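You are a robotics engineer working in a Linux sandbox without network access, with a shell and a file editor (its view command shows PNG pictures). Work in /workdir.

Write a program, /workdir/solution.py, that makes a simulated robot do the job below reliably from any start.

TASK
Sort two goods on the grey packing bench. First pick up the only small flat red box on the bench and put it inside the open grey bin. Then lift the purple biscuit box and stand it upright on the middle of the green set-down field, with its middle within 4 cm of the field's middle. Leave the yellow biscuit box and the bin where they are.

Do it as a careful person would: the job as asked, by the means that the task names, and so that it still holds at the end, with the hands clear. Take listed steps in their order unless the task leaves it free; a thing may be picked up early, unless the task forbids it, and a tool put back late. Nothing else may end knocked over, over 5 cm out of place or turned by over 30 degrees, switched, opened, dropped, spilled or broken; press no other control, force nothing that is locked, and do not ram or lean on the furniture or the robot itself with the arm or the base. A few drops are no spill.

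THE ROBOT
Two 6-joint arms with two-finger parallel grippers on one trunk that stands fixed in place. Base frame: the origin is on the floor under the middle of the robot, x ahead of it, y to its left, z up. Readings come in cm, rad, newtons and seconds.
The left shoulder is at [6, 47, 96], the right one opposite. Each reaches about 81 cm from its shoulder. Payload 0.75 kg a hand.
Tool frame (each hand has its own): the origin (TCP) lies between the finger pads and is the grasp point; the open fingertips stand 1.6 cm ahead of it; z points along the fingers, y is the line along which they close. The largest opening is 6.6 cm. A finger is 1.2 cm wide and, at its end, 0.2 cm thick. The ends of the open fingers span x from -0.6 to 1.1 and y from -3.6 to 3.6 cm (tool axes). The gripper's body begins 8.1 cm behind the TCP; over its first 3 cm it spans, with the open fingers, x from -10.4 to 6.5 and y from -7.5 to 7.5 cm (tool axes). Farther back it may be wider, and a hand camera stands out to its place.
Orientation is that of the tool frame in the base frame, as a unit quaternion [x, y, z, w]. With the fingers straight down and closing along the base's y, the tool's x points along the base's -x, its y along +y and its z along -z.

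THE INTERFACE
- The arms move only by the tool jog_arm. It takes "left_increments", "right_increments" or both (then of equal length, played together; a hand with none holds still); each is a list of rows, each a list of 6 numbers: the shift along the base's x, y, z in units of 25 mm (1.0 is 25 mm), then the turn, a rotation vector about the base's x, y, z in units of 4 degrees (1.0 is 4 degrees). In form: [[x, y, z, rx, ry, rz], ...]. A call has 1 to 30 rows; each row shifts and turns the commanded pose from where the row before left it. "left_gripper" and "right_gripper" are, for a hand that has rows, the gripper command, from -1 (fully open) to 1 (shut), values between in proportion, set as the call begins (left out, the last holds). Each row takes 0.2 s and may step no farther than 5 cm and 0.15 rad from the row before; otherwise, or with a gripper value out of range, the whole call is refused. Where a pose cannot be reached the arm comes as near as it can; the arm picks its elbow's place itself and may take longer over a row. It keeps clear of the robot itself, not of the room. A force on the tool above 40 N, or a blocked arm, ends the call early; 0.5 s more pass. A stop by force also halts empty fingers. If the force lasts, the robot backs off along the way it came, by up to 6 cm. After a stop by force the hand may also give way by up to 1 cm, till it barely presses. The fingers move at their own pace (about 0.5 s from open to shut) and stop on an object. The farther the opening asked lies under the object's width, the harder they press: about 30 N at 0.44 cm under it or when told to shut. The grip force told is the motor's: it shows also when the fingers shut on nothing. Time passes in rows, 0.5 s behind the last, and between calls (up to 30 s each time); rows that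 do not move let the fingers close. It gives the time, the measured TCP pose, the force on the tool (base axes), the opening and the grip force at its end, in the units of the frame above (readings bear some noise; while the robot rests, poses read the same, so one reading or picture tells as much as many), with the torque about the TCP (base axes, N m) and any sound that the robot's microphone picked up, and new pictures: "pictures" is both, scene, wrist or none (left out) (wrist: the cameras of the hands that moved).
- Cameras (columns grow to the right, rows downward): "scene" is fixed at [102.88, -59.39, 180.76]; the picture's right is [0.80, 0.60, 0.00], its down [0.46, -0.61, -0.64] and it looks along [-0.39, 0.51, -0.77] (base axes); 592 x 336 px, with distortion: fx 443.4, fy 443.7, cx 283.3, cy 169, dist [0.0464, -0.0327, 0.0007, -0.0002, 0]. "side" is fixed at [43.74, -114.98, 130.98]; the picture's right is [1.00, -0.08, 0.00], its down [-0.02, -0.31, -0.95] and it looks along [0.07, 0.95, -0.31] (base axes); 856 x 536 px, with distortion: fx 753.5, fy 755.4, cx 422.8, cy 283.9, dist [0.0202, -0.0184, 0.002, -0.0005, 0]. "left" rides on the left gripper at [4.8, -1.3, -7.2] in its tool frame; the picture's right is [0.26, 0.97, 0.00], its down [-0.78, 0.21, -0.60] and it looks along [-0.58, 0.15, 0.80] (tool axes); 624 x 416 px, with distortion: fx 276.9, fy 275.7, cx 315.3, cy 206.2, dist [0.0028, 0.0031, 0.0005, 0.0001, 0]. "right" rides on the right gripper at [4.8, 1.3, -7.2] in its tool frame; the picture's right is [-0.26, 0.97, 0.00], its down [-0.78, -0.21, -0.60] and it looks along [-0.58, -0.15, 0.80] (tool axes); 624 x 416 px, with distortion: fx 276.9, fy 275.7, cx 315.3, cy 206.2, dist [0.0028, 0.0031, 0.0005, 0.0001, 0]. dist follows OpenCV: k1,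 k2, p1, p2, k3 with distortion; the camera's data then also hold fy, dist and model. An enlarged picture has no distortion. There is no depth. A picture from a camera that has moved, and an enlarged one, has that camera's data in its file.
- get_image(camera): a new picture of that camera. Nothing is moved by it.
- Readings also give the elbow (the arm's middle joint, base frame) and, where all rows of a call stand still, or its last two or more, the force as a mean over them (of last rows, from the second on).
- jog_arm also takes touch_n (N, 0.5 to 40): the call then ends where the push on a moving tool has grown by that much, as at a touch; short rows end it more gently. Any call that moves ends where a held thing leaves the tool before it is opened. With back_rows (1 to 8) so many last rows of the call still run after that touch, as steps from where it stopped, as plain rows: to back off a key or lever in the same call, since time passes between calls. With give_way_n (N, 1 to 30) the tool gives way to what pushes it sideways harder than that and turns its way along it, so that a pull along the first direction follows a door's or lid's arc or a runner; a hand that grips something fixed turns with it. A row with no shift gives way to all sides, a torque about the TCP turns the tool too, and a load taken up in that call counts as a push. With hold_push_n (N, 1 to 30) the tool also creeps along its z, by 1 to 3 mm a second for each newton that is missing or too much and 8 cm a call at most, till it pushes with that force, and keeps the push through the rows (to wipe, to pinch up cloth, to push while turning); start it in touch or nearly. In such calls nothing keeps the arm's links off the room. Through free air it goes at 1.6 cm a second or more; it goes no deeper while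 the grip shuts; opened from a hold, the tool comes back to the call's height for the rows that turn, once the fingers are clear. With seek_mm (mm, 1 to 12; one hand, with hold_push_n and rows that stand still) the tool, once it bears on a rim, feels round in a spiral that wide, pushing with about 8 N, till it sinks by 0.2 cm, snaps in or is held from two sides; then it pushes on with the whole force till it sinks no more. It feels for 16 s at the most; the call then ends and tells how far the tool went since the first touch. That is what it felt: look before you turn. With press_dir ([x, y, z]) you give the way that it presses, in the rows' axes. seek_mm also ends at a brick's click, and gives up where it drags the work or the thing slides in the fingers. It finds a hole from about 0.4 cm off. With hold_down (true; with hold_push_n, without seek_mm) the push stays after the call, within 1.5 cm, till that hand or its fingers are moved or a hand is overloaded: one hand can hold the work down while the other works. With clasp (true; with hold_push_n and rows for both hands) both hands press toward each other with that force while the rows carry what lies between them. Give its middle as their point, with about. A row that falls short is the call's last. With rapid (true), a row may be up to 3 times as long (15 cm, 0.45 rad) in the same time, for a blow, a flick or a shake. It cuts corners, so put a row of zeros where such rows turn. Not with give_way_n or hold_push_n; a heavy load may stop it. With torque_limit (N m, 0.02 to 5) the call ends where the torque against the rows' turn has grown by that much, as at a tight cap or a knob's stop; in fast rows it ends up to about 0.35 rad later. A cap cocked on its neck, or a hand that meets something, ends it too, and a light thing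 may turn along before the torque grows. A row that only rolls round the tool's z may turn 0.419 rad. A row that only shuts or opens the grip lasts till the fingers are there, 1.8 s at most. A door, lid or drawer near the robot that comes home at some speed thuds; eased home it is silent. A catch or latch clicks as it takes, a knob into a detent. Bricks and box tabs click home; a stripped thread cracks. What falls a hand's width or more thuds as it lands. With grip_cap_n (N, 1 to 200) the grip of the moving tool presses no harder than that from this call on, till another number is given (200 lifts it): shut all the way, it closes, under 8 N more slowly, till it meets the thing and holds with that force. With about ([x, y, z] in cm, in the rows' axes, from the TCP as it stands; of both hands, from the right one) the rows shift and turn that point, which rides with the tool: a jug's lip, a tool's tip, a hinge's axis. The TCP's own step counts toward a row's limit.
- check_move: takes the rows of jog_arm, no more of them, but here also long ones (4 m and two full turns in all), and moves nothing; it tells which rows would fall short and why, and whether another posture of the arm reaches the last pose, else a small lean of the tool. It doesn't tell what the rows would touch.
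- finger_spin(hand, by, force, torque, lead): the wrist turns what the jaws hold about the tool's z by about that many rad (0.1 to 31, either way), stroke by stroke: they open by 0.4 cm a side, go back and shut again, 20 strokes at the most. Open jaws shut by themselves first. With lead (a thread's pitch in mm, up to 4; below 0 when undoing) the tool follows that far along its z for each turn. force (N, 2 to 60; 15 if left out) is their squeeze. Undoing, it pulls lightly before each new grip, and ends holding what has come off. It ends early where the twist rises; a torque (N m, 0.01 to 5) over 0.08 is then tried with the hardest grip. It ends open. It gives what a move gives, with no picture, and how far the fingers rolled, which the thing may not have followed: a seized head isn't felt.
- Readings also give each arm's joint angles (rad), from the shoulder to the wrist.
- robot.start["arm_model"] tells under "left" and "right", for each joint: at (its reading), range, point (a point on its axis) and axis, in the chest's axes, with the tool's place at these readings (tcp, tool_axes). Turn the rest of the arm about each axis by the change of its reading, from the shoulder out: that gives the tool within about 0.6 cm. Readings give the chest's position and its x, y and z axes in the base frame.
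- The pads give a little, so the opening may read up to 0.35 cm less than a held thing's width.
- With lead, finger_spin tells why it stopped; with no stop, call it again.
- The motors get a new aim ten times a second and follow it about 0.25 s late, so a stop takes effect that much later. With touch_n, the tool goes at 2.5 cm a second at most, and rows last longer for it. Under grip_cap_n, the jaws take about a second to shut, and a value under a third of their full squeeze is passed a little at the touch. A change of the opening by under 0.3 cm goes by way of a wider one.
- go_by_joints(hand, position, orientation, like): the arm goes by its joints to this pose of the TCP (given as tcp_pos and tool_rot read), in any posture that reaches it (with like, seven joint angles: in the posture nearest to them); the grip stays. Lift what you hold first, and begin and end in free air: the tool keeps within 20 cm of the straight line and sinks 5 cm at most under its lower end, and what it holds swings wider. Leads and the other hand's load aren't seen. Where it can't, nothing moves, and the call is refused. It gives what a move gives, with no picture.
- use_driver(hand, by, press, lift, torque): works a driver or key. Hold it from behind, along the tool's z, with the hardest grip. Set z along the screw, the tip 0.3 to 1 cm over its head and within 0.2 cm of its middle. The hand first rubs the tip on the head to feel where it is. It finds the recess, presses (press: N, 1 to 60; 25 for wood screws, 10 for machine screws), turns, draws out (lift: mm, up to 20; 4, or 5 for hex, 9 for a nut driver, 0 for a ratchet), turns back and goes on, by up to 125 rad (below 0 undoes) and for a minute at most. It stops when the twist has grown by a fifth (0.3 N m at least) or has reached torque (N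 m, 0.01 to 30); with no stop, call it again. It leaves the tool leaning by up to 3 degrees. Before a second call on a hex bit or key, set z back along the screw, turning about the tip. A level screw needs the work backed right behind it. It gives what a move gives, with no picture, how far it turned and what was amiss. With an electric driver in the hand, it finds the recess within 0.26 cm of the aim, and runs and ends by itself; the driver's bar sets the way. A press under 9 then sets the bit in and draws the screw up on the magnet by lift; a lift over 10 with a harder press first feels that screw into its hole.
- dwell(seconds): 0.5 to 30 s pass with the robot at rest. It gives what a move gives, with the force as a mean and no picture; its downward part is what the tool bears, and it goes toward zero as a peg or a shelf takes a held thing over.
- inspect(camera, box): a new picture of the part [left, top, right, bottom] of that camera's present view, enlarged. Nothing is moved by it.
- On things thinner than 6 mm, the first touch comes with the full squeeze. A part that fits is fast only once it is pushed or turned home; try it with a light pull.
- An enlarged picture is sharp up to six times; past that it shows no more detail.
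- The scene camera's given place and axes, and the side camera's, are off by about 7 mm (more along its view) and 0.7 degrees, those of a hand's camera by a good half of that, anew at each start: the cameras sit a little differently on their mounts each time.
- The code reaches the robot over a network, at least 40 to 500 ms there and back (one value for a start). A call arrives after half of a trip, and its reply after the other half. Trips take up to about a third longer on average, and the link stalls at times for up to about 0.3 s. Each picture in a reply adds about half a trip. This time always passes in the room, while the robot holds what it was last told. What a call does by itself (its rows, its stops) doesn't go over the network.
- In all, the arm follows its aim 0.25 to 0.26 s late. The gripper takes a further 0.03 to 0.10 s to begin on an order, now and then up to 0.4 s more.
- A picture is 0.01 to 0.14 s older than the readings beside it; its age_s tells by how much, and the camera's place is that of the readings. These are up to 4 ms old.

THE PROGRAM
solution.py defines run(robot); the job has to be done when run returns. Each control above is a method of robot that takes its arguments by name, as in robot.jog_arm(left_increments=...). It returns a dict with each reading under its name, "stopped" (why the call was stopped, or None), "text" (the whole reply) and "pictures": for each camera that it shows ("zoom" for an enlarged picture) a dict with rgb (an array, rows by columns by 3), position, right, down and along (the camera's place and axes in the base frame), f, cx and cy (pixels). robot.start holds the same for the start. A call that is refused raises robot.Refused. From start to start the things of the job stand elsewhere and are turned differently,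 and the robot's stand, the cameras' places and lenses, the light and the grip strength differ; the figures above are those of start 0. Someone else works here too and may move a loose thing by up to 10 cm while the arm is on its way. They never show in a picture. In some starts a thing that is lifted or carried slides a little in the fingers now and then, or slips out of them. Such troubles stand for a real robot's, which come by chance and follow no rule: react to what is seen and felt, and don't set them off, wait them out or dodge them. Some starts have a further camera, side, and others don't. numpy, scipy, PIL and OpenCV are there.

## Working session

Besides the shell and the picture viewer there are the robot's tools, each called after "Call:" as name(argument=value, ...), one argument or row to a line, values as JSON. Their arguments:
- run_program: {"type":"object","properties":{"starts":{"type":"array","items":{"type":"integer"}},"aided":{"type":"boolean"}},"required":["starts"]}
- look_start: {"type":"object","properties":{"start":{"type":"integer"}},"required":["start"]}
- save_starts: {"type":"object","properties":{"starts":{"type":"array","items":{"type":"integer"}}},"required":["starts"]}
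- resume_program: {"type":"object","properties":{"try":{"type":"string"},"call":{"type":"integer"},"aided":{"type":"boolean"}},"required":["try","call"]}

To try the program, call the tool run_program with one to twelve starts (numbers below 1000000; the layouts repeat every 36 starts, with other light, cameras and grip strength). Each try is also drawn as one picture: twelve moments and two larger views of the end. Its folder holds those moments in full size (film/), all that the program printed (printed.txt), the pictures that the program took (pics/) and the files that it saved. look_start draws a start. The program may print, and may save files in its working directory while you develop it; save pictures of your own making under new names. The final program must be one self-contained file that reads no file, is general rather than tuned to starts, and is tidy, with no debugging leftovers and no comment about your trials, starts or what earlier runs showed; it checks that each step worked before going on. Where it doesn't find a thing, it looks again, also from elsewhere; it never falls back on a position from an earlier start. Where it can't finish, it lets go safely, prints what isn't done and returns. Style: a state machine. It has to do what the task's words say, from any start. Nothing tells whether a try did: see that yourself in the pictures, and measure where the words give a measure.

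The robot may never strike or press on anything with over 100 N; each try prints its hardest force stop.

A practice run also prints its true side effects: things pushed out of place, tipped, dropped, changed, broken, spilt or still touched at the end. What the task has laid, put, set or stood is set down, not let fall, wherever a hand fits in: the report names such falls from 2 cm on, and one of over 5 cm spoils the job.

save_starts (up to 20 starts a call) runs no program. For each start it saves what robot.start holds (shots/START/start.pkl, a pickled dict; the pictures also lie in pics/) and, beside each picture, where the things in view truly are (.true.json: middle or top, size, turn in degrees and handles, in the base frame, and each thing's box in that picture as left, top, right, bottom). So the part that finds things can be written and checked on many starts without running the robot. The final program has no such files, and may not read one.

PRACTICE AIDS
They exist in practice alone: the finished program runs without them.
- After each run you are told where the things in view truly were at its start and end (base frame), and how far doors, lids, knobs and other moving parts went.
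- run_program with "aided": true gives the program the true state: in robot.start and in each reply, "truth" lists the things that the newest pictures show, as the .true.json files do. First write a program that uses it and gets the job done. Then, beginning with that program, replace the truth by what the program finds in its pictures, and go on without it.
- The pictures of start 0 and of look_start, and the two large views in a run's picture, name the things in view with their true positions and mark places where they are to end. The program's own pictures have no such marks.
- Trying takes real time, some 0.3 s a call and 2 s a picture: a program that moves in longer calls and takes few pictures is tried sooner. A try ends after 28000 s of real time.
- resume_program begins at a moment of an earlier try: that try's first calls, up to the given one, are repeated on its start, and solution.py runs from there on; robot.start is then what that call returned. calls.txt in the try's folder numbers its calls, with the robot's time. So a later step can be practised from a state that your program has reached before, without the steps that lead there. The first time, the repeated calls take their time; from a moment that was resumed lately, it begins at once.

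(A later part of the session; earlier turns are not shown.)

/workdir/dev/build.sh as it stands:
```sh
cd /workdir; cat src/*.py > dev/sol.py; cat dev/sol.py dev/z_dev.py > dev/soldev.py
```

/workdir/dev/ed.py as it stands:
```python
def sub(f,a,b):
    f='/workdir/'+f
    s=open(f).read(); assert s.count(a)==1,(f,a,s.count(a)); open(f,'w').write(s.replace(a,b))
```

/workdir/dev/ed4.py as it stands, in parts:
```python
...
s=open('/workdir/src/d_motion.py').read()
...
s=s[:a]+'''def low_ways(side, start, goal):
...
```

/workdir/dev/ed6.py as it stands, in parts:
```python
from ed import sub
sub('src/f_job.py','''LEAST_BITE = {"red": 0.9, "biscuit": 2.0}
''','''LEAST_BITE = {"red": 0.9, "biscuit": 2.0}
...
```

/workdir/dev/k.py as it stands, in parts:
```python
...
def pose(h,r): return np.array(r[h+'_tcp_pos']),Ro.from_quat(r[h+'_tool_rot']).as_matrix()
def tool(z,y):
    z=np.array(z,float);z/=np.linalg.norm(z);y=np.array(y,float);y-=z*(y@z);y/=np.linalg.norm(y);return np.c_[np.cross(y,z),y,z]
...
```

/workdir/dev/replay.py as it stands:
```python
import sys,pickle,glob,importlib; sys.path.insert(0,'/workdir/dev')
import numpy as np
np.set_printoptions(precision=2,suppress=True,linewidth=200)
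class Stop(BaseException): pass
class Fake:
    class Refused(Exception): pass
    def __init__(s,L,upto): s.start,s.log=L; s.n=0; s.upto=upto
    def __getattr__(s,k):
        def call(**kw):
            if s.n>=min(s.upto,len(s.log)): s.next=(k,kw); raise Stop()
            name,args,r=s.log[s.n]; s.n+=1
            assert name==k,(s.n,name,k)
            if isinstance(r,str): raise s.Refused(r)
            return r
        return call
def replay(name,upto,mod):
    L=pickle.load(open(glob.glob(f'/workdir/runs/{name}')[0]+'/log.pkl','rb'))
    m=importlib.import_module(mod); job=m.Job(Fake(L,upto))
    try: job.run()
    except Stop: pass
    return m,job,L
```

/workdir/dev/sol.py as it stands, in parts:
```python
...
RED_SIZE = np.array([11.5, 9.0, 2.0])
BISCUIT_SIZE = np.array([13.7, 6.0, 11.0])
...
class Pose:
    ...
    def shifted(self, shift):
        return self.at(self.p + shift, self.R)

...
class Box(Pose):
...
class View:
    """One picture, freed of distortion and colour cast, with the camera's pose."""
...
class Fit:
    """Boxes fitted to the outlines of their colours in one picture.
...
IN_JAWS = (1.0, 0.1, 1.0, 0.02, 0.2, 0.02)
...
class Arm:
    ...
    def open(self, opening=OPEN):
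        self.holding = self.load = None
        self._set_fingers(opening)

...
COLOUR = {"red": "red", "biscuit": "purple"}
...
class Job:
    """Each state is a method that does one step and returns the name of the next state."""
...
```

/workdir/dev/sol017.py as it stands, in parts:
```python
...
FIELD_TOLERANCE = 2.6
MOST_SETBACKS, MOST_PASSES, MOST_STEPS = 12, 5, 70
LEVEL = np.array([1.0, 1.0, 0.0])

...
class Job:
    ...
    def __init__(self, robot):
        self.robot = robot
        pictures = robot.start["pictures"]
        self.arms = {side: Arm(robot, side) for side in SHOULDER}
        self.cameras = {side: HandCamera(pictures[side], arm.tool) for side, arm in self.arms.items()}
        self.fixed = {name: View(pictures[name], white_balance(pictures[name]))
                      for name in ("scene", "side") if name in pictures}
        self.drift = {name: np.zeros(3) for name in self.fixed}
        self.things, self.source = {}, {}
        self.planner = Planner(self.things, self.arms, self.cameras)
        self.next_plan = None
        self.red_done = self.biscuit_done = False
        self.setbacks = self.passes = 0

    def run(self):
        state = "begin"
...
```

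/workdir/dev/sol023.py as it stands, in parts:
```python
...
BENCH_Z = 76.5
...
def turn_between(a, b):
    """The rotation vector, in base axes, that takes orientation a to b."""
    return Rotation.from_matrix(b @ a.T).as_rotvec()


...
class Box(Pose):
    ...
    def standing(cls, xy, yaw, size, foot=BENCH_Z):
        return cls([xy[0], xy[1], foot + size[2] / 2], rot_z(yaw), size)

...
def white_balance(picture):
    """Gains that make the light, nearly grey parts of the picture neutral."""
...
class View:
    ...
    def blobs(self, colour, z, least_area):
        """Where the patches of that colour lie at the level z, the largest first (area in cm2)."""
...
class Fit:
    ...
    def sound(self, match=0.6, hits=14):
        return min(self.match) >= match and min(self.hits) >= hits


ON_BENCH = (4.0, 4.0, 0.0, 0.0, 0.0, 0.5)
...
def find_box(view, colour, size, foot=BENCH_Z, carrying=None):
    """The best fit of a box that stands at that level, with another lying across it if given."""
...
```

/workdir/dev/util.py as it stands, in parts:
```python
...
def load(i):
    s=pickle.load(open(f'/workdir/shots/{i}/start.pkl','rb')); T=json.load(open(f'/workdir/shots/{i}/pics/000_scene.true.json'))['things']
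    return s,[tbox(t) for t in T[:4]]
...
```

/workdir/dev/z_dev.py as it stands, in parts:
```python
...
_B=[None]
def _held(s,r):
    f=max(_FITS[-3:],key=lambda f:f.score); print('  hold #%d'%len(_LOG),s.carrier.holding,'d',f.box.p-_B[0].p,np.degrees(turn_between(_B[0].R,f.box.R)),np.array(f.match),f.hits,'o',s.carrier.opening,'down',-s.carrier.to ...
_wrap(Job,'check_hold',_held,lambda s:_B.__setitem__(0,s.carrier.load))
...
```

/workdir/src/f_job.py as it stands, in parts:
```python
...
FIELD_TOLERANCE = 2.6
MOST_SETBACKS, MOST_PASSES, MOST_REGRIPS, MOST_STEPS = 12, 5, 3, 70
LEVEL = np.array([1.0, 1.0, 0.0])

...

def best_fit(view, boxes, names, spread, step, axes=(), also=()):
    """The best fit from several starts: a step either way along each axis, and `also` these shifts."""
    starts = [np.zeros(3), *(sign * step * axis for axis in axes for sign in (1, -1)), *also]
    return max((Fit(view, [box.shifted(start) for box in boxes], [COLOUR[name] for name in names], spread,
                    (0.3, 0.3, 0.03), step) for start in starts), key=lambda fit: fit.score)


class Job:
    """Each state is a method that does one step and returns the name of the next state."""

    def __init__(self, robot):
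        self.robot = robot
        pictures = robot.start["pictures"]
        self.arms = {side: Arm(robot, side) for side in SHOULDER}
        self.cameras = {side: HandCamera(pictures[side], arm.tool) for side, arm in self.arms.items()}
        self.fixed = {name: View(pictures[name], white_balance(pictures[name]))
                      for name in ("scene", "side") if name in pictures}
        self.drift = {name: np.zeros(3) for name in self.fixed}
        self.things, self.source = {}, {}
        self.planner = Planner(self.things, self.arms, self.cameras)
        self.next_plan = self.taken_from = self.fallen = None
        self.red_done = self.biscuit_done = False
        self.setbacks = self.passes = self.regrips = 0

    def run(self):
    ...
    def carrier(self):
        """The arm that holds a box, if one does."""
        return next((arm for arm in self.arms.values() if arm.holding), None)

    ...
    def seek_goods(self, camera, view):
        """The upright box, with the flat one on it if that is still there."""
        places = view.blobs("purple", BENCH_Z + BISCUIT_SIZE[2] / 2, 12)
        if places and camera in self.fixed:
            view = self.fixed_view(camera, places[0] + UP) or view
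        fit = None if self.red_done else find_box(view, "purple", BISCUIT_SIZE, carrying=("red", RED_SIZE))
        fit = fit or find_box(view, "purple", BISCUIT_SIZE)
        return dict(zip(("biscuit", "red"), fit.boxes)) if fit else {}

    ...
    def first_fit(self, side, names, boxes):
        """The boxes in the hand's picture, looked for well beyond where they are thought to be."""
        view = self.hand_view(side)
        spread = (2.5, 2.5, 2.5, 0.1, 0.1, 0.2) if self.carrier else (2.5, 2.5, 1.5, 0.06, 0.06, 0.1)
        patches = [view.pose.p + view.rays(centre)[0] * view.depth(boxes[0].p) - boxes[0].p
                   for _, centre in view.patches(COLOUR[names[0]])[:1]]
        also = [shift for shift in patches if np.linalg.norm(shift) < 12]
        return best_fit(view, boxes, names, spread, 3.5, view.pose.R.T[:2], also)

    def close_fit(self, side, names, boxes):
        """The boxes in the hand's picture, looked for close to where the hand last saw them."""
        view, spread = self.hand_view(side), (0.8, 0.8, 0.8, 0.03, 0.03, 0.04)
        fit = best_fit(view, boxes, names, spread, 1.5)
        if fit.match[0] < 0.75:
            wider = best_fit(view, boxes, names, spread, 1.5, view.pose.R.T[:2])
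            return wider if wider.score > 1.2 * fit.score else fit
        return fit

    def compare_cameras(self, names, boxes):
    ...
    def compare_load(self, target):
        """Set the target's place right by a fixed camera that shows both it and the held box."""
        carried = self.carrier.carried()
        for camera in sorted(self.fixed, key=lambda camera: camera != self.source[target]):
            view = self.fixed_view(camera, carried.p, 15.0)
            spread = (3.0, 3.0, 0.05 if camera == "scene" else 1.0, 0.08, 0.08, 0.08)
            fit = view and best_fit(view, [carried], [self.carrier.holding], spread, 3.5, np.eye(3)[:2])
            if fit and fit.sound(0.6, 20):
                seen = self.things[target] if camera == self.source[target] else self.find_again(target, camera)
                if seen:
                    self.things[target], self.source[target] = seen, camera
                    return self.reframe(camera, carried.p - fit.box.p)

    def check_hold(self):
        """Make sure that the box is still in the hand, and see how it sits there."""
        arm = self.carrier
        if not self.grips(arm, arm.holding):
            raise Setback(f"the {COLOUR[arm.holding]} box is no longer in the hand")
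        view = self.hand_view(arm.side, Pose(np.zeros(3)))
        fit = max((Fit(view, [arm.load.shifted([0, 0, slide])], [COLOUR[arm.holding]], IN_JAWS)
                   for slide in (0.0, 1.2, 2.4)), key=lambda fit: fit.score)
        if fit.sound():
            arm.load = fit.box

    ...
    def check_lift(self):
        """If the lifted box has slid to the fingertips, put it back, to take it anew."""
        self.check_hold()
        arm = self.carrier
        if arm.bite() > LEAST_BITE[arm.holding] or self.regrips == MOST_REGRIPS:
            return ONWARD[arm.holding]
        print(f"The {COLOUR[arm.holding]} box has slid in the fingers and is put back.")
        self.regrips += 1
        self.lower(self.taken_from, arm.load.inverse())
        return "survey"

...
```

View /tmp/a.png

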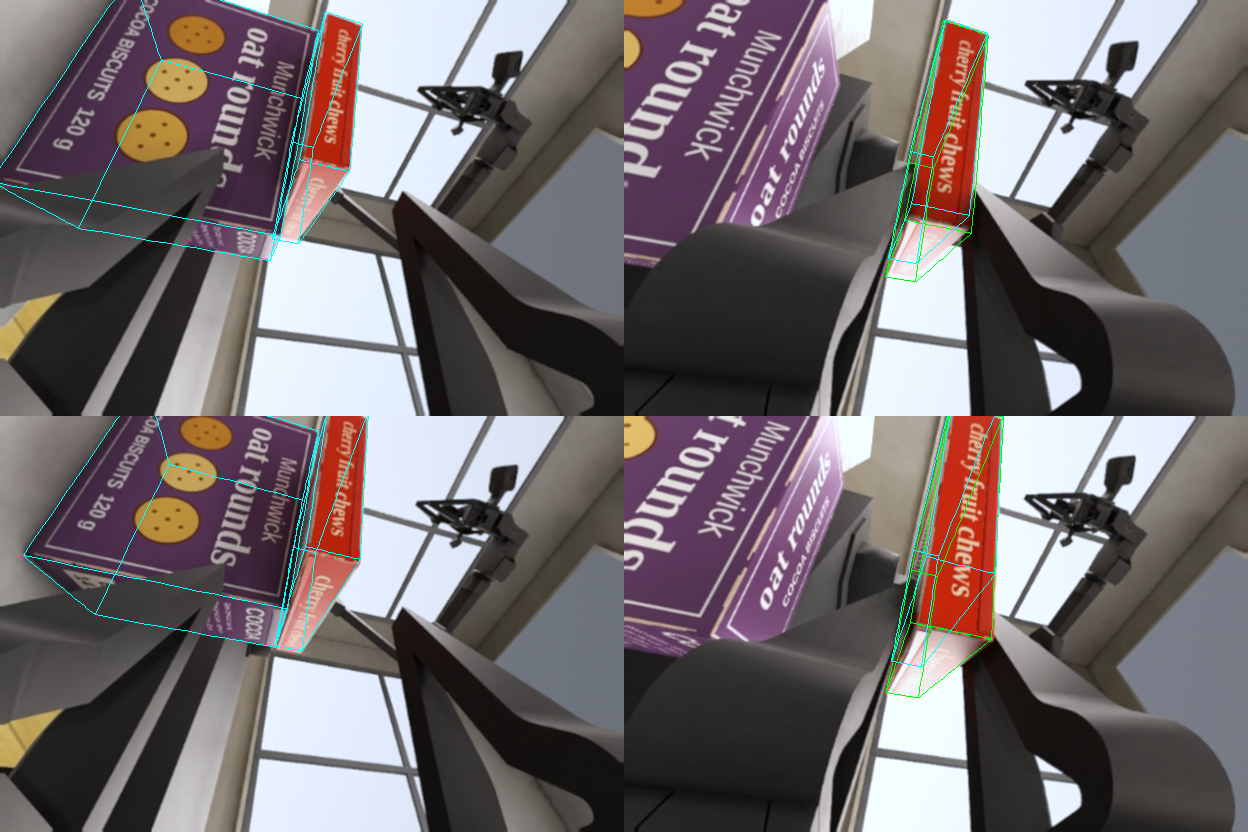

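```bash
cd /workdir/dev && sed -n '/^ON_BENCH/,$p' ../src/b_vision.py; cat > holds.py <<'E'
from replay import *
import importlib,io,contextlib,os
out=[]
for name in sys.argv[2:]:
    name=os.path.basename(name); mod='sol'+name[:3]; m=importlib.import_module(mod)
    if not hasattr(m,'_h0'):
        m._h0=m.Job.check_hold
    def ch(s,m=m):
        arm=s.carrier; before=arm.load; hv=s.hand_view; got=[]
        s.hand_view=lambda *a:(got.append(hv(*a)),got[-1])[1]
        try: m._h0(s)
        finally: del s.hand_view
        v=got[0]; out.append(dict(name=name,n=s.robot.n,what=arm.holding,rgb=v.rgb.clip(0,255).astype(np.uint8),K=v.K,blind=v.blind,p=v.pose.p,R=v.pose.R,bp=before.p,bR=before.R,ap=arm.load.p,down=-arm.tool.R[2]))
    m.Job.check_hold=ch
    try:
        with contextlib.redirect_stdout(io.StringIO()): replay(name,9999,mod)
    except Exception as e: print(name,repr(e))
pickle.dump(out,open(sys.argv[1],'wb')); print(len(out))
E
(timeout 570 python holds.py /tmp/h1.pkl ../runs/023_* ../runs/021_start11[0-6] & timeout 570 python holds.py /tmp/h2.pkl ../runs/022_* ../runs/021_start11[7-9] ; wait)
```

```text
ON_BENCH = (4.0, 4.0, 0.0, 0.0, 0.0, 0.5)
IN_JAWS = (1.0, 0.1, 1.0, 0.02, 0.2, 0.02)


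def find_box(view, colour, size, foot=BENCH_Z, carrying=None):
    """The best fit of a box that stands at that level, with another lying across it if given."""
    fits = []
    for place in view.blobs(colour, foot + size[2] / 2, 15)[:2]:
        for yaw in np.arange(6) * np.pi / 6:
            boxes, colours = [Box.standing(place, yaw, size, foot)], [colour]
            if carrying:
                boxes.append(Box.standing(place, yaw + np.pi / 2, carrying[1], foot + size[2]))
                colours.append(carrying[0])
            fits.append(Fit(view, boxes, colours, ON_BENCH, search=5.0))
    best = max(fits, key=lambda fit: fit.score, default=None)
    return best if best and best.sound() else None


class TopView:
    """A picture redrawn from above at one level, to search it for a rectangle."""
    CELL = 0.4

    def __init__(self, view, z, extra=(), near=None):
        self.low, high = (AREA_LOW, AREA_HIGH) if near is None else (near[:2] - 30, near[:2] + 30)
        xs, ys = (np.arange(a, b, self.CELL) for a, b in zip(self.low, high))
        points = np.stack([*np.meshgrid(xs, ys), np.full((len(ys), len(xs)), z)], -1)
        self.u, self.v = np.moveaxis(view.project(points).astype(np.float32), -1, 0)
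        self.seen = ~view.unseen(points, extra, pad=1.2)
        self.view = view

    def draw(self, image):
        """The picture-sized image on the grid, smoothed first where pixels are finer than cells."""
        fine = np.median(np.hypot(*np.gradient(self.u))[self.seen]) if self.seen.any() else 1.0
        image = cv2.GaussianBlur(image.astype(np.float32), (0, 0), float(np.clip(0.35 * fine, 0.3, 4)))
        return cv2.remap(image, self.u, self.v, cv2.INTER_LINEAR, borderMode=cv2.BORDER_REPLICATE)

    def mean(self, image, size, offset=(0, 0)):
        """At each cell, the mean of the image over a rectangle of that size and offset."""
        mean = cv2.blur(image, tuple(int(s / self.CELL / 2) * 2 + 1 for s in size), borderType=cv2.BORDER_CONSTANT)
        shift = np.float32([[1, 0, -offset[0] / self.CELL], [0, 1, -offset[1] / self.CELL]])
        return cv2.warpAffine(mean, shift, image.shape[::-1]) if any(offset) else mean

    def search(self, layers, score):
        """The score, place and yaw of the best cell, given the layers turned to each yaw."""
        rows, columns = self.seen.shape
        side = int(np.hypot(rows, columns))

        def best_at(yaw):
            R = rot_z(yaw)[:2, :2]
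            back = np.column_stack([R, np.array([columns, rows]) / 2 - R @ [side / 2, side / 2]])
            scores = score(*(cv2.warpAffine(layer.astype(np.float32), back, (side, side),
                                            flags=cv2.INTER_LINEAR | cv2.WARP_INVERSE_MAP) for layer in layers))
            _, top, _, cell = cv2.minMaxLoc(scores)
            return top, self.low + self.CELL * (back @ [*cell, 1]), yaw

        coarse = sorted(map(best_at, np.radians(np.arange(0, 180, 5))), key=lambda item: -item[0])
        fine = [best_at(yaw + step) for _, _, yaw in coarse[:2] for step in np.radians([-2, -1, 1, 2])]
        return max(coarse + fine, key=lambda item: item[0])


def greyness(top):
    """Log brightness on the grid, relative to the bench, and where it is a neutral light grey."""
    rgb = top.draw(top.view.rgb) + 8
    plain = top.seen & (rgb.min(-1) > 0.72 * rgb.max(-1)) & (rgb.max(-1) > 100)
    rgb = rgb / (np.median(rgb[plain], axis=0) if plain.any() else 180.0)
    light = np.log(rgb.mean(-1))
    return light, (rgb.min(-1) > 0.8 * rgb.max(-1)) & (light > -1.25)


def find_bin(view, extra=(), near=None):
    """The bin, by the two edges of its grey rim and the dark crease round its floor."""
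    top, low = (TopView(view, BENCH_Z + height, extra, near) for height in (BIN_SIZE[2], BIN_FLOOR))
    (light, grey), (low_light, low_grey) = greyness(top), greyness(low)
    outer, inner = BIN_SIZE[:2] / 2 - 0.1, BIN_SIZE[:2] / 2 - BIN_WALL + 0.1

    def score(light, seen, grey, other, low_light, low_grey):
        slopes = [cv2.Sobel(light, cv2.CV_32F, 1 - k, k) / 8 for k in (0, 1)]
        total = 0
        for k, across in enumerate(np.eye(2)):
            strip = (1 - across) * (2 * inner[1 - k] - 1)
            edge = np.where(np.abs(slopes[k]) > 1.5 * np.abs(slopes[1 - k]), np.tanh(slopes[k] / 0.035), 0) * grey
            hollow = top.mean(low_light, 4.4 * across) - top.mean(low_light, 1.2 * across)
            crease = np.tanh(np.maximum(hollow, 0) / 0.04) * low_grey
            for s in (1, -1):
                rim = top.mean(np.abs(edge) * seen + 0.2 * (1 - seen), strip, s * outer[k] * across)
                lip = top.mean(np.maximum(s * edge, -0.5 * s * edge) * seen + 0.2 * (1 - seen), strip,
                               s * inner[k] * across)
                foot = top.mean(crease, strip * 0.9 + 1.2 * across, s * (inner[k] - 0.2) * across)
                total = total + 0.2 * np.sqrt(np.maximum(rim + lip, 0) / 2) + 0.07 * foot
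        return total - top.mean(other, BIN_SIZE[:2]) - np.maximum(0.5 - top.mean(seen, BIN_SIZE[:2]), 0)

    patch = np.ones((3, 3), np.uint8)
    layers = [light, cv2.erode(top.seen.astype(np.uint8), patch), cv2.dilate(grey.astype(np.uint8), patch),
              top.seen & ~grey, low_light, low_grey & low.seen]
    quality, place, yaw = top.search(layers, score)
    return Box.standing(place, yaw, BIN_SIZE), quality


def find_field(view, extra=(), near=None):
    """The field: the rectangle that holds all of the green and none of the bare bench."""
    top = TopView(view, BENCH_Z, extra, near)
    green = cv2.morphologyEx((top.draw(view.mask("green")) > 0.5).astype(np.uint8), cv2.MORPH_CLOSE,
                             np.ones((5, 5), np.uint8)) > 0
    light, grey = greyness(top)
    bare = grey & (light > -0.25) & top.seen & ~green
    quality, place, yaw = top.search([green - 0.6 * bare], lambda layer: top.mean(layer, FIELD_SIZE[:2]))
    return Box.standing(place, yaw, FIELD_SIZE), quality


def red_in_bin(view, tub, extra):
    """How much red (cm2) shows through the bin's opening."""
    rows, columns = np.nonzero(view.mask("red"))
    if not len(rows):
        return 0.0
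    rim = view.on_level(np.column_stack([columns, rows]), BENCH_Z + BIN_SIZE[2])
    inside = (np.abs(tub.to_own(rim)[:, :2]) < BIN_SIZE[:2] / 2 - BIN_WALL + 0.5).all(1) & ~view.unseen(rim, extra)
    return inside.sum() * (view.depth(tub.p) / view.K[0, 0]) ** 2
```

```bash
cd /workdir/dev && ls -la /tmp/h?.pkl; cat > holds2.py <<'E'
import pickle,numpy as np,sol
from sol import *
np.set_printoptions(precision=2,suppress=True,linewidth=200)
H=pickle.load(open('/tmp/h1.pkl','rb'))+pickle.load(open('/tmp/h2.pkl','rb'))
def view(h):
    v=View.__new__(View); v.K=h['K']; v.rgb=h['rgb'].astype(np.float32); v.height,v.width=v.rgb.shape[:2]; v.blind=h['blind']; v.pose=Pose(h['p'],h['R']); v.solids=[]; v._masks={}; return v
if __name__=='__main__':
  for h in H:
    v=view(h); b=Box(h['bp'],h['bR'],RED_SIZE if h['what']=='red' else BISCUIT_SIZE)
    fs=[Fit(v,[b.shifted([0,0,s])],[COLOUR[h['what']]],IN_JAWS) for s in (0,1.2,2.4)]
    k=int(np.argmax([f.score for f in fs]))
    if max(np.linalg.norm(fs[j].box.p-b.p) for j in (0,k))>0.5:
        print(h['name'][4:],h['n'],h['what'],'dn z %.1f'%h['down'][2],' | '.join('%s %.2f %d s%.1f'%((f.box.p-b.p)[[0,2]],f.match[0],f.hits[0],f.score) for f in (fs[0],fs[k])))
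  print(len(H))
E
python holds2.py
```

```text
ls: cannot access '/tmp/h?.pkl': No such file or directory
Traceback (most recent call last):
  File "/workdir/dev/holds2.py", line 4, in <module>
    H=pickle.load(open('/tmp/h1.pkl','rb'))+pickle.load(open('/tmp/h2.pkl','rb'))
                  ~~~~^^^^^^^^^^^^^^^^^^^^
FileNotFoundError: [Errno 2] No such file or directory: '/tmp/h1.pkl'
```

```bash
cd /workdir/dev && export OMP_NUM_THREADS=1 OPENBLAS_NUM_THREADS=1; (python holds.py /tmp/h1.pkl ../runs/023_* ../runs/021_start11[0-6] & python holds.py /tmp/h2.pkl ../runs/022_* ../runs/021_start11[7-9] ; wait); python holds2.py
```

```text
Still running in the background as job /tmp/bash_jobs.1000/8401d464710b (pid 6983).
```

```bash
ls -la /tmp/h?.pkl; cat /tmp/bash_jobs.1000/8401d464710b/stdout; top -bn1 | head -12
```

```text
-rw-r--r-- 1 agent agent 110129870 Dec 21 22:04 /tmp/h2.pkl
106
top - 22:07:31 up  5:51,  0 users,  load average: 1.16, 2.02, 2.27
Tasks: 77 total, 2 running, 75 sleep, 0 d-sleep, 0 stopped, 0 zombie
%Cpu(s): 51.2 us,  4.7 sy,  0.0 ni, 44.2 id,  0.0 wa,  0.0 hi,  0.0 si,  0.0 st 
MiB Mem :   3987.3 total,   3154.9 free,    599.2 used,    463.1 buff/cache     
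MiB Swap:      0.0 total,      0.0 free,      0.0 used.   3388.1 avail Mem 

  PID USER      PR  NI    VIRT    RES    SHR S  %CPU  %MEM     TIME+ COMMAND
 6986 agent     20   0  676916 303964  50840 R  98.1   7.4  22:14.79 python3.13
  440 root      20   0   21060  15352   5544 S   4.9   0.4   5:06.92 python3.13
    1 root      10 -10   68900  13908   9816 S   0.0   0.3   2:04.56 process_a+
    2 root      20   0       0      0      0 S   0.0   0.0   0:00.00 kthreadd
    3 root      20   0       0      0      0 S   0.0   0.0   0:00.00 pool_work+
```

```bash
cat /tmp/bash_jobs.1000/8401d464710b/stdout /tmp/bash_jobs.1000/8401d464710b/stderr
```

```text
106
110
start181 23 red dn z -0.1 [0.11 0.14] 0.84 61 s6.5 | [0.13 1.16] 0.85 61 s6.6
start184 38 red dn z -0.1 [-0.02  0.38] 1.00 19 s4.4 | [0.03 0.5 ] 1.00 20 s4.5
start185 46 red dn z 0.8 [-0.4  0.3] 1.00 45 s6.7 | [-0.4  0.3] 1.00 45 s6.7
start185 105 biscuit dn z 0.9 [-0.13  0.23] 1.00 12 s3.5 | [0.38 0.53] 1.00 13 s3.6
start185 107 biscuit dn z 0.9 [-0.12  0.22] 0.92 11 s3.0 | [0.39 0.53] 1.00 13 s3.6
start187 100 biscuit dn z 0.8 [-0.27  0.54] 1.00 13 s3.6 | [-0.27  0.54] 1.00 13 s3.6
start187 102 biscuit dn z 0.9 [-0.43  0.96] 1.00 18 s4.2 | [-0.43  0.96] 1.00 18 s4.2
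start191 19 red dn z -0.0 [-0.03  0.17] 0.72 31 s4.0 | [-0.01  0.87] 0.85 39 s5.3
start196 22 red dn z 0.0 [0.04 0.39] 0.80 60 s6.2 | [-0.02  1.34] 0.83 62 s6.5
start196 64 red dn z 0.0 [0.2  0.21] 0.81 64 s6.5 | [0.21 1.23] 0.81 65 s6.6
start196 106 red dn z 0.0 [0.05 0.25] 0.78 51 s5.6 | [0.82 1.89] 0.82 50 s5.8
start197 31 red dn z 0.9 [-0.3   0.88] 1.00 36 s6.0 | [-0.3   0.88] 1.00 36 s6.0
start197 90 biscuit dn z 0.9 [-1.29  2.19] 0.87 40 s5.5 | [-1.39  2.24] 0.91 43 s6.0
start197 132 biscuit dn z 0.9 [-0.26  0.46] 1.00 11 s3.3 | [-0.26  0.46] 1.00 11 s3.3
start110 42 red dn z 0.8 [-0.26  0.61] 1.00 43 s6.6 | [-0.26  0.61] 1.00 43 s6.6
start115 21 red dn z -0.0 [0.03 0.19] 1.00 30 s5.5 | [-0.18  0.5 ] 1.00 46 s6.8
start116 20 red dn z -0.0 [0.06 0.61] 1.00 23 s4.8 | [0.06 0.61] 1.00 23 s4.8
start116 134 biscuit dn z 0.9 [0. 0.] 0.00 0 s0.0 | [-1.54  2.94] 0.96 47 s6.6
start144 39 red dn z 0.7 [-0.48  0.19] 0.78 36 s4.7 | [-0.44  0.44] 0.80 39 s5.0
start144 96 biscuit dn z 0.8 [0.28 0.77] 0.61 14 s2.3 | [-0.64  1.42] 0.75 27 s3.9
start144 98 biscuit dn z 0.9 [-1.22  0.3 ] 0.92 36 s5.5 | [-1.29  0.31] 0.97 38 s6.0
start146 19 red dn z -0.0 [-0.21  0.29] 0.82 46 s5.6 | [-0.1   0.96] 0.82 50 s5.8
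start146 54 red dn z -0.0 [-0.13  0.25] 0.86 43 s5.6 | [-0.09  0.75] 0.88 45 s5.9
start146 155 biscuit dn z 0.9 [ 0.05 -0.09] 0.90 9 s2.7 | [0.58 0.25] 1.00 10 s3.2
start150 99 biscuit dn z 0.9 [-0.41  0.85] 0.93 14 s3.5 | [-0.41  0.85] 0.93 14 s3.5
start152 21 red dn z 0.0 [-0.03  0.11] 1.00 49 s7.0 | [-0.07  0.5 ] 1.00 50 s7.1
start153 24 red dn z -0.0 [-0.41  0.14] 0.84 53 s6.1 | [-0.41  0.32] 0.89 56 s6.7
start153 44 red dn z -0.1 [0.04 0.47] 0.92 47 s6.3 | [0.05 0.62] 0.94 49 s6.6
start153 158 biscuit dn z 0.9 [-0.34  0.61] 1.00 16 s4.0 | [-0.34  0.61] 1.00 16 s4.0
start154 39 red dn z -0.0 [0.08 0.38] 0.97 30 s5.3 | [-0.01  0.69] 1.00 30 s5.5
start157 19 red dn z -0.0 [-0.33  0.4 ] 1.00 36 s6.0 | [-0.33  0.4 ] 1.00 36 s6.0
start172 18 red dn z -0.0 [0.17 0.12] 0.72 38 s4.4 | [0.52 0.83] 0.83 45 s5.6
start172 135 biscuit dn z 0.8 [-0.09  0.17] 0.87 13 s3.1 | [0.41 0.43] 0.92 12 s3.2
start174 34 red dn z -0.0 [-0.02  0.58] 1.00 25 s5.0 | [0.01 0.72] 1.00 26 s5.1
start175 39 red dn z 0.9 [-0.11 -0.11] 0.86 59 s6.6 | [-0.49  0.19] 0.95 63 s7.6
start175 126 biscuit dn z 0.6 [-0.42 -0.34] 0.68 23 s3.2 | [-0.42 -0.34] 0.68 23 s3.2
start117 37 red dn z -0.1 [0.41 0.64] 0.83 53 s6.0 | [0.64 0.97] 0.91 53 s6.7
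start118 78 red dn z 0.7 [ 0.51 -0.07] 1.00 41 s6.4 | [ 0.51 -0.07] 1.00 41 s6.4
start119 41 red dn z -0.1 [-0.41  0.37] 0.86 55 s6.4 | [-0.41  0.37] 0.86 55 s6.4
216
```

```bash
cd /workdir/dev && cat > ed7.py <<'E'
from ed import sub
s=open('/workdir/src/f_job.py').read()
a=s.index('def best_fit('); b=s.index('class Job:')
s=s[:a]+'''def either_way(step, axes):
    return [sign * step * axis for axis in axes for sign in (1, -1)]


def best_fit(view, boxes, names, spread, search, shifts=()):
    """The best of the fits that start where the boxes are thought to be, or at these shifts from there."""
    return max((Fit(view, [box.shifted(shift) for box in boxes], [COLOUR[name] for name in names], spread,
                    (0.3, 0.3, 0.03), search) for shift in [np.zeros(3), *shifts]), key=lambda fit: fit.score)


def likeliest_fit(view, boxes, names, spread, search, shifts):
    """The fit where the boxes are thought to be, unless that is poor and a shifted one is much better."""
    fit = best_fit(view, boxes, names, spread, search)
    other = best_fit(view, boxes, names, spread, search, shifts) if fit.match[0] < 0.7 else fit
    return other if other.score > 1.25 * fit.score else fit


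'''+s[b:]
open('/workdir/src/f_job.py','w').write(s)
sub('src/f_job.py','''        also = [shift for shift in patches if np.linalg.norm(shift) < 12]
        return best_fit(view, boxes, names, spread, 3.5, view.pose.R.T[:2], also)
''','''        shifts = either_way(3.5, view.pose.R.T[:2]) + [shift for shift in patches if np.linalg.norm(shift) < 12]
        return best_fit(view, boxes, names, spread, 3.5, shifts)
''')
sub('src/f_job.py','''        fit = best_fit(view, boxes, names, spread, 1.5)
        if fit.match[0] < 0.75:
            wider = best_fit(view, boxes, names, spread, 1.5, view.pose.R.T[:2])
            return wider if wider.score > 1.2 * fit.score else fit
        return fit
''','''        return likeliest_fit(view, boxes, names, spread, 1.5, either_way(1.5, view.pose.R.T[:2]))
''')
sub('src/f_job.py','''            fit = view and best_fit(view, [carried], [self.carrier.holding], spread, 3.5, np.eye(3)[:2])
''','''            shifts = either_way(3.5, np.eye(3)[:2])
            fit = view and best_fit(view, [carried], [self.carrier.holding], spread, 3.5, shifts)
''')
sub('src/f_job.py','''        fit = max((Fit(view, [arm.load.shifted([0, 0, slide])], [COLOUR[arm.holding]], IN_JAWS)
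                   for slide in (0.0, 1.2, 2.4)), key=lambda fit: fit.score)
''','''        fit = likeliest_fit(view, [arm.load], [arm.holding], IN_JAWS, 3.0, ([0, 0, 1.2], [0, 0, 2.4]))
''')
sub('src/f_job.py','''        fit = None if self.red_done else find_box(view, "purple", BISCUIT_SIZE, carrying=("red", RED_SIZE))
        fit = fit or find_box(view, "purple", BISCUIT_SIZE)
''','''        fit = find_goods(view, stacked=not self.red_done) or find_goods(view, stacked=False)
''')
s=open('/workdir/src/b_vision.py').read()
a=s.index('def find_box('); b=s.index('class TopView:')
s=s[:a]+'''def find_goods(view, stacked):
    """The best fit of the upright box, with the flat one lying across it if they are stacked."""
    fits, top = [], BENCH_Z + BISCUIT_SIZE[2]
    reds = view.blobs("red", top + RED_SIZE[2] / 2, 15)
    for place, turn in itertools.product(view.blobs("purple", BENCH_Z + BISCUIT_SIZE[2] / 2, 15)[:2], range(6)):
        biscuit = Box.standing(place, turn * np.pi / 6, BISCUIT_SIZE)
        stacks = [[biscuit, Box.standing(above, biscuit.yaw + np.pi / 2, RED_SIZE, top)]
                  for above in [place] + reds if np.linalg.norm((above - place)[:2]) < 9]
        fits += [Fit(view, boxes, ["purple", "red"], ON_BENCH, search=5.0)
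                 for boxes in (stacks if stacked else [[biscuit]])]
    best = max(fits, key=lambda fit: fit.score, default=None)
    return best if best and best.sound() else None


'''+s[b:]
open('/workdir/src/b_vision.py','w').write(s)
sub('src/f_job.py','''MOST_SETBACKS, MOST_PASSES, MOST_REGRIPS, MOST_STEPS = 12, 5, 3, 70
''','''MOST_SETBACKS, MOST_PASSES, MOST_STEPS = 12, 5, 70
''')
sub('src/f_job.py','''        self.setbacks = self.passes = self.regrips = 0
''','''        self.setbacks = self.passes = 0
        self.regrips_left = {"red": 1, "biscuit": 3}
''')
sub('src/f_job.py','''or self.regrips == MOST_REGRIPS:''','''or not self.regrips_left[arm.holding]:''')
sub('src/f_job.py','''        self.regrips += 1
''','''        self.regrips_left[arm.holding] -= 1
''')
sub('dev/z_dev.py','''    f=max(_FITS[-3:],key=lambda f:f.score); print('  hold #%d'%len(_LOG),s.carrier.holding,'d',f.box.p-_B[0].p,np.degrees(turn_between(_B[0].R,f.box.R)),''','''    f=next((f for f in _FITS[-4:] if f.box is s.carrier.load),_FITS[-1]); print('  hold #%d'%len(_LOG),s.carrier.holding,'' if f.box is s.carrier.load else 'UNSOUND','d',f.box.p-_B[0].p,np.degrees(turn_between(_B[0].R,f.box.R)),''')
E
python ed7.py; sh build.sh; cat > t196b.py <<'E'
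from util import *
import sol023,glob
# first zoom of every logged run: new finder against old, plus the off-centre pictures of 196
def both(pic,g):
    v=View(pic,g); t=time.time(); f=find_goods(v,True); t=time.time()-t
    o=sol023.find_box(sol023.View(pic,g),'purple',BISCUIT_SIZE,carrying=('red',RED_SIZE))
    return f,o,t
s,L=pickle.load(open('/workdir/runs/023_start196/log.pkl','rb'))
for i,(k,kw,r) in enumerate(L[:145]):
    if k=='inspect' and i>80:
        f,o,t=both(r['pictures']['zoom'],white_balance(s['pictures'][kw['camera']]))
        print(i+1,kw['camera'],'old',o and o.match,'new',f and (np.round(f.match,2),f.boxes[0].p.round(1),f.boxes[1].p.round(1)),round(t,1))
for d in sorted(glob.glob('/workdir/runs/02[23]_*')):
    s,L=pickle.load(open(d+'/log.pkl','rb')); k,kw,r=next(x for x in L if x[0]=='inspect')
    f,o,t=both(r['pictures']['zoom'],white_balance(s['pictures'][kw['camera']]))
    print(d[-3:],(f and o and np.round(max(np.linalg.norm(a.p-b.p) for a,b in zip(f.boxes,o.boxes)),2)),end='; ')
E
python t196b.py
```

```text
90 scene old None new None 3.2
92 side old [1.0, 0.9894736842105263] new (array([1.  , 0.99]), array([ 27.5, -13.7,  82. ]), array([ 27.8, -11.3,  88.5])) 4.1
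99 side old [1.0, 0.9895833333333334] new (array([1., 1.]), array([ 27.5, -13.7,  82. ]), array([ 27.8, -11.3,  88.5])) 4.0
132 scene old None new (array([0.99, 0.97]), array([ 28.4, -12.6,  82. ]), array([27.7, -8.3, 88.5])) 3.6
144 0.0; 146 0.0; 149 0.0; 150 0.03; 152 0.0; 153 0.0; 154 0.0; 157 0.0; 163 0.0; 172 0.0; 174 0.0; 175 0.0; 181 0.0; 183 0.0; 184 0.0; 185 0.0; 187 0.0; 191 0.02; 192 0.0; 193 0.0; 194 0.0; 195 0.04; 196 0.0; 197 0.0; 
```

```bash
cd /workdir && sh dev/build.sh && wc -l dev/sol.py && cp dev/soldev.py solution.py && cp dev/sol.py dev/sol024.py && ls runs | tail -15
```

```text
1677 dev/sol.py
022_start172
022_start174
022_start175
023_start181
023_start183
023_start184
023_start185
023_start187
023_start191
023_start192
023_start193
023_start194
023_start195
023_start196
023_start197
```

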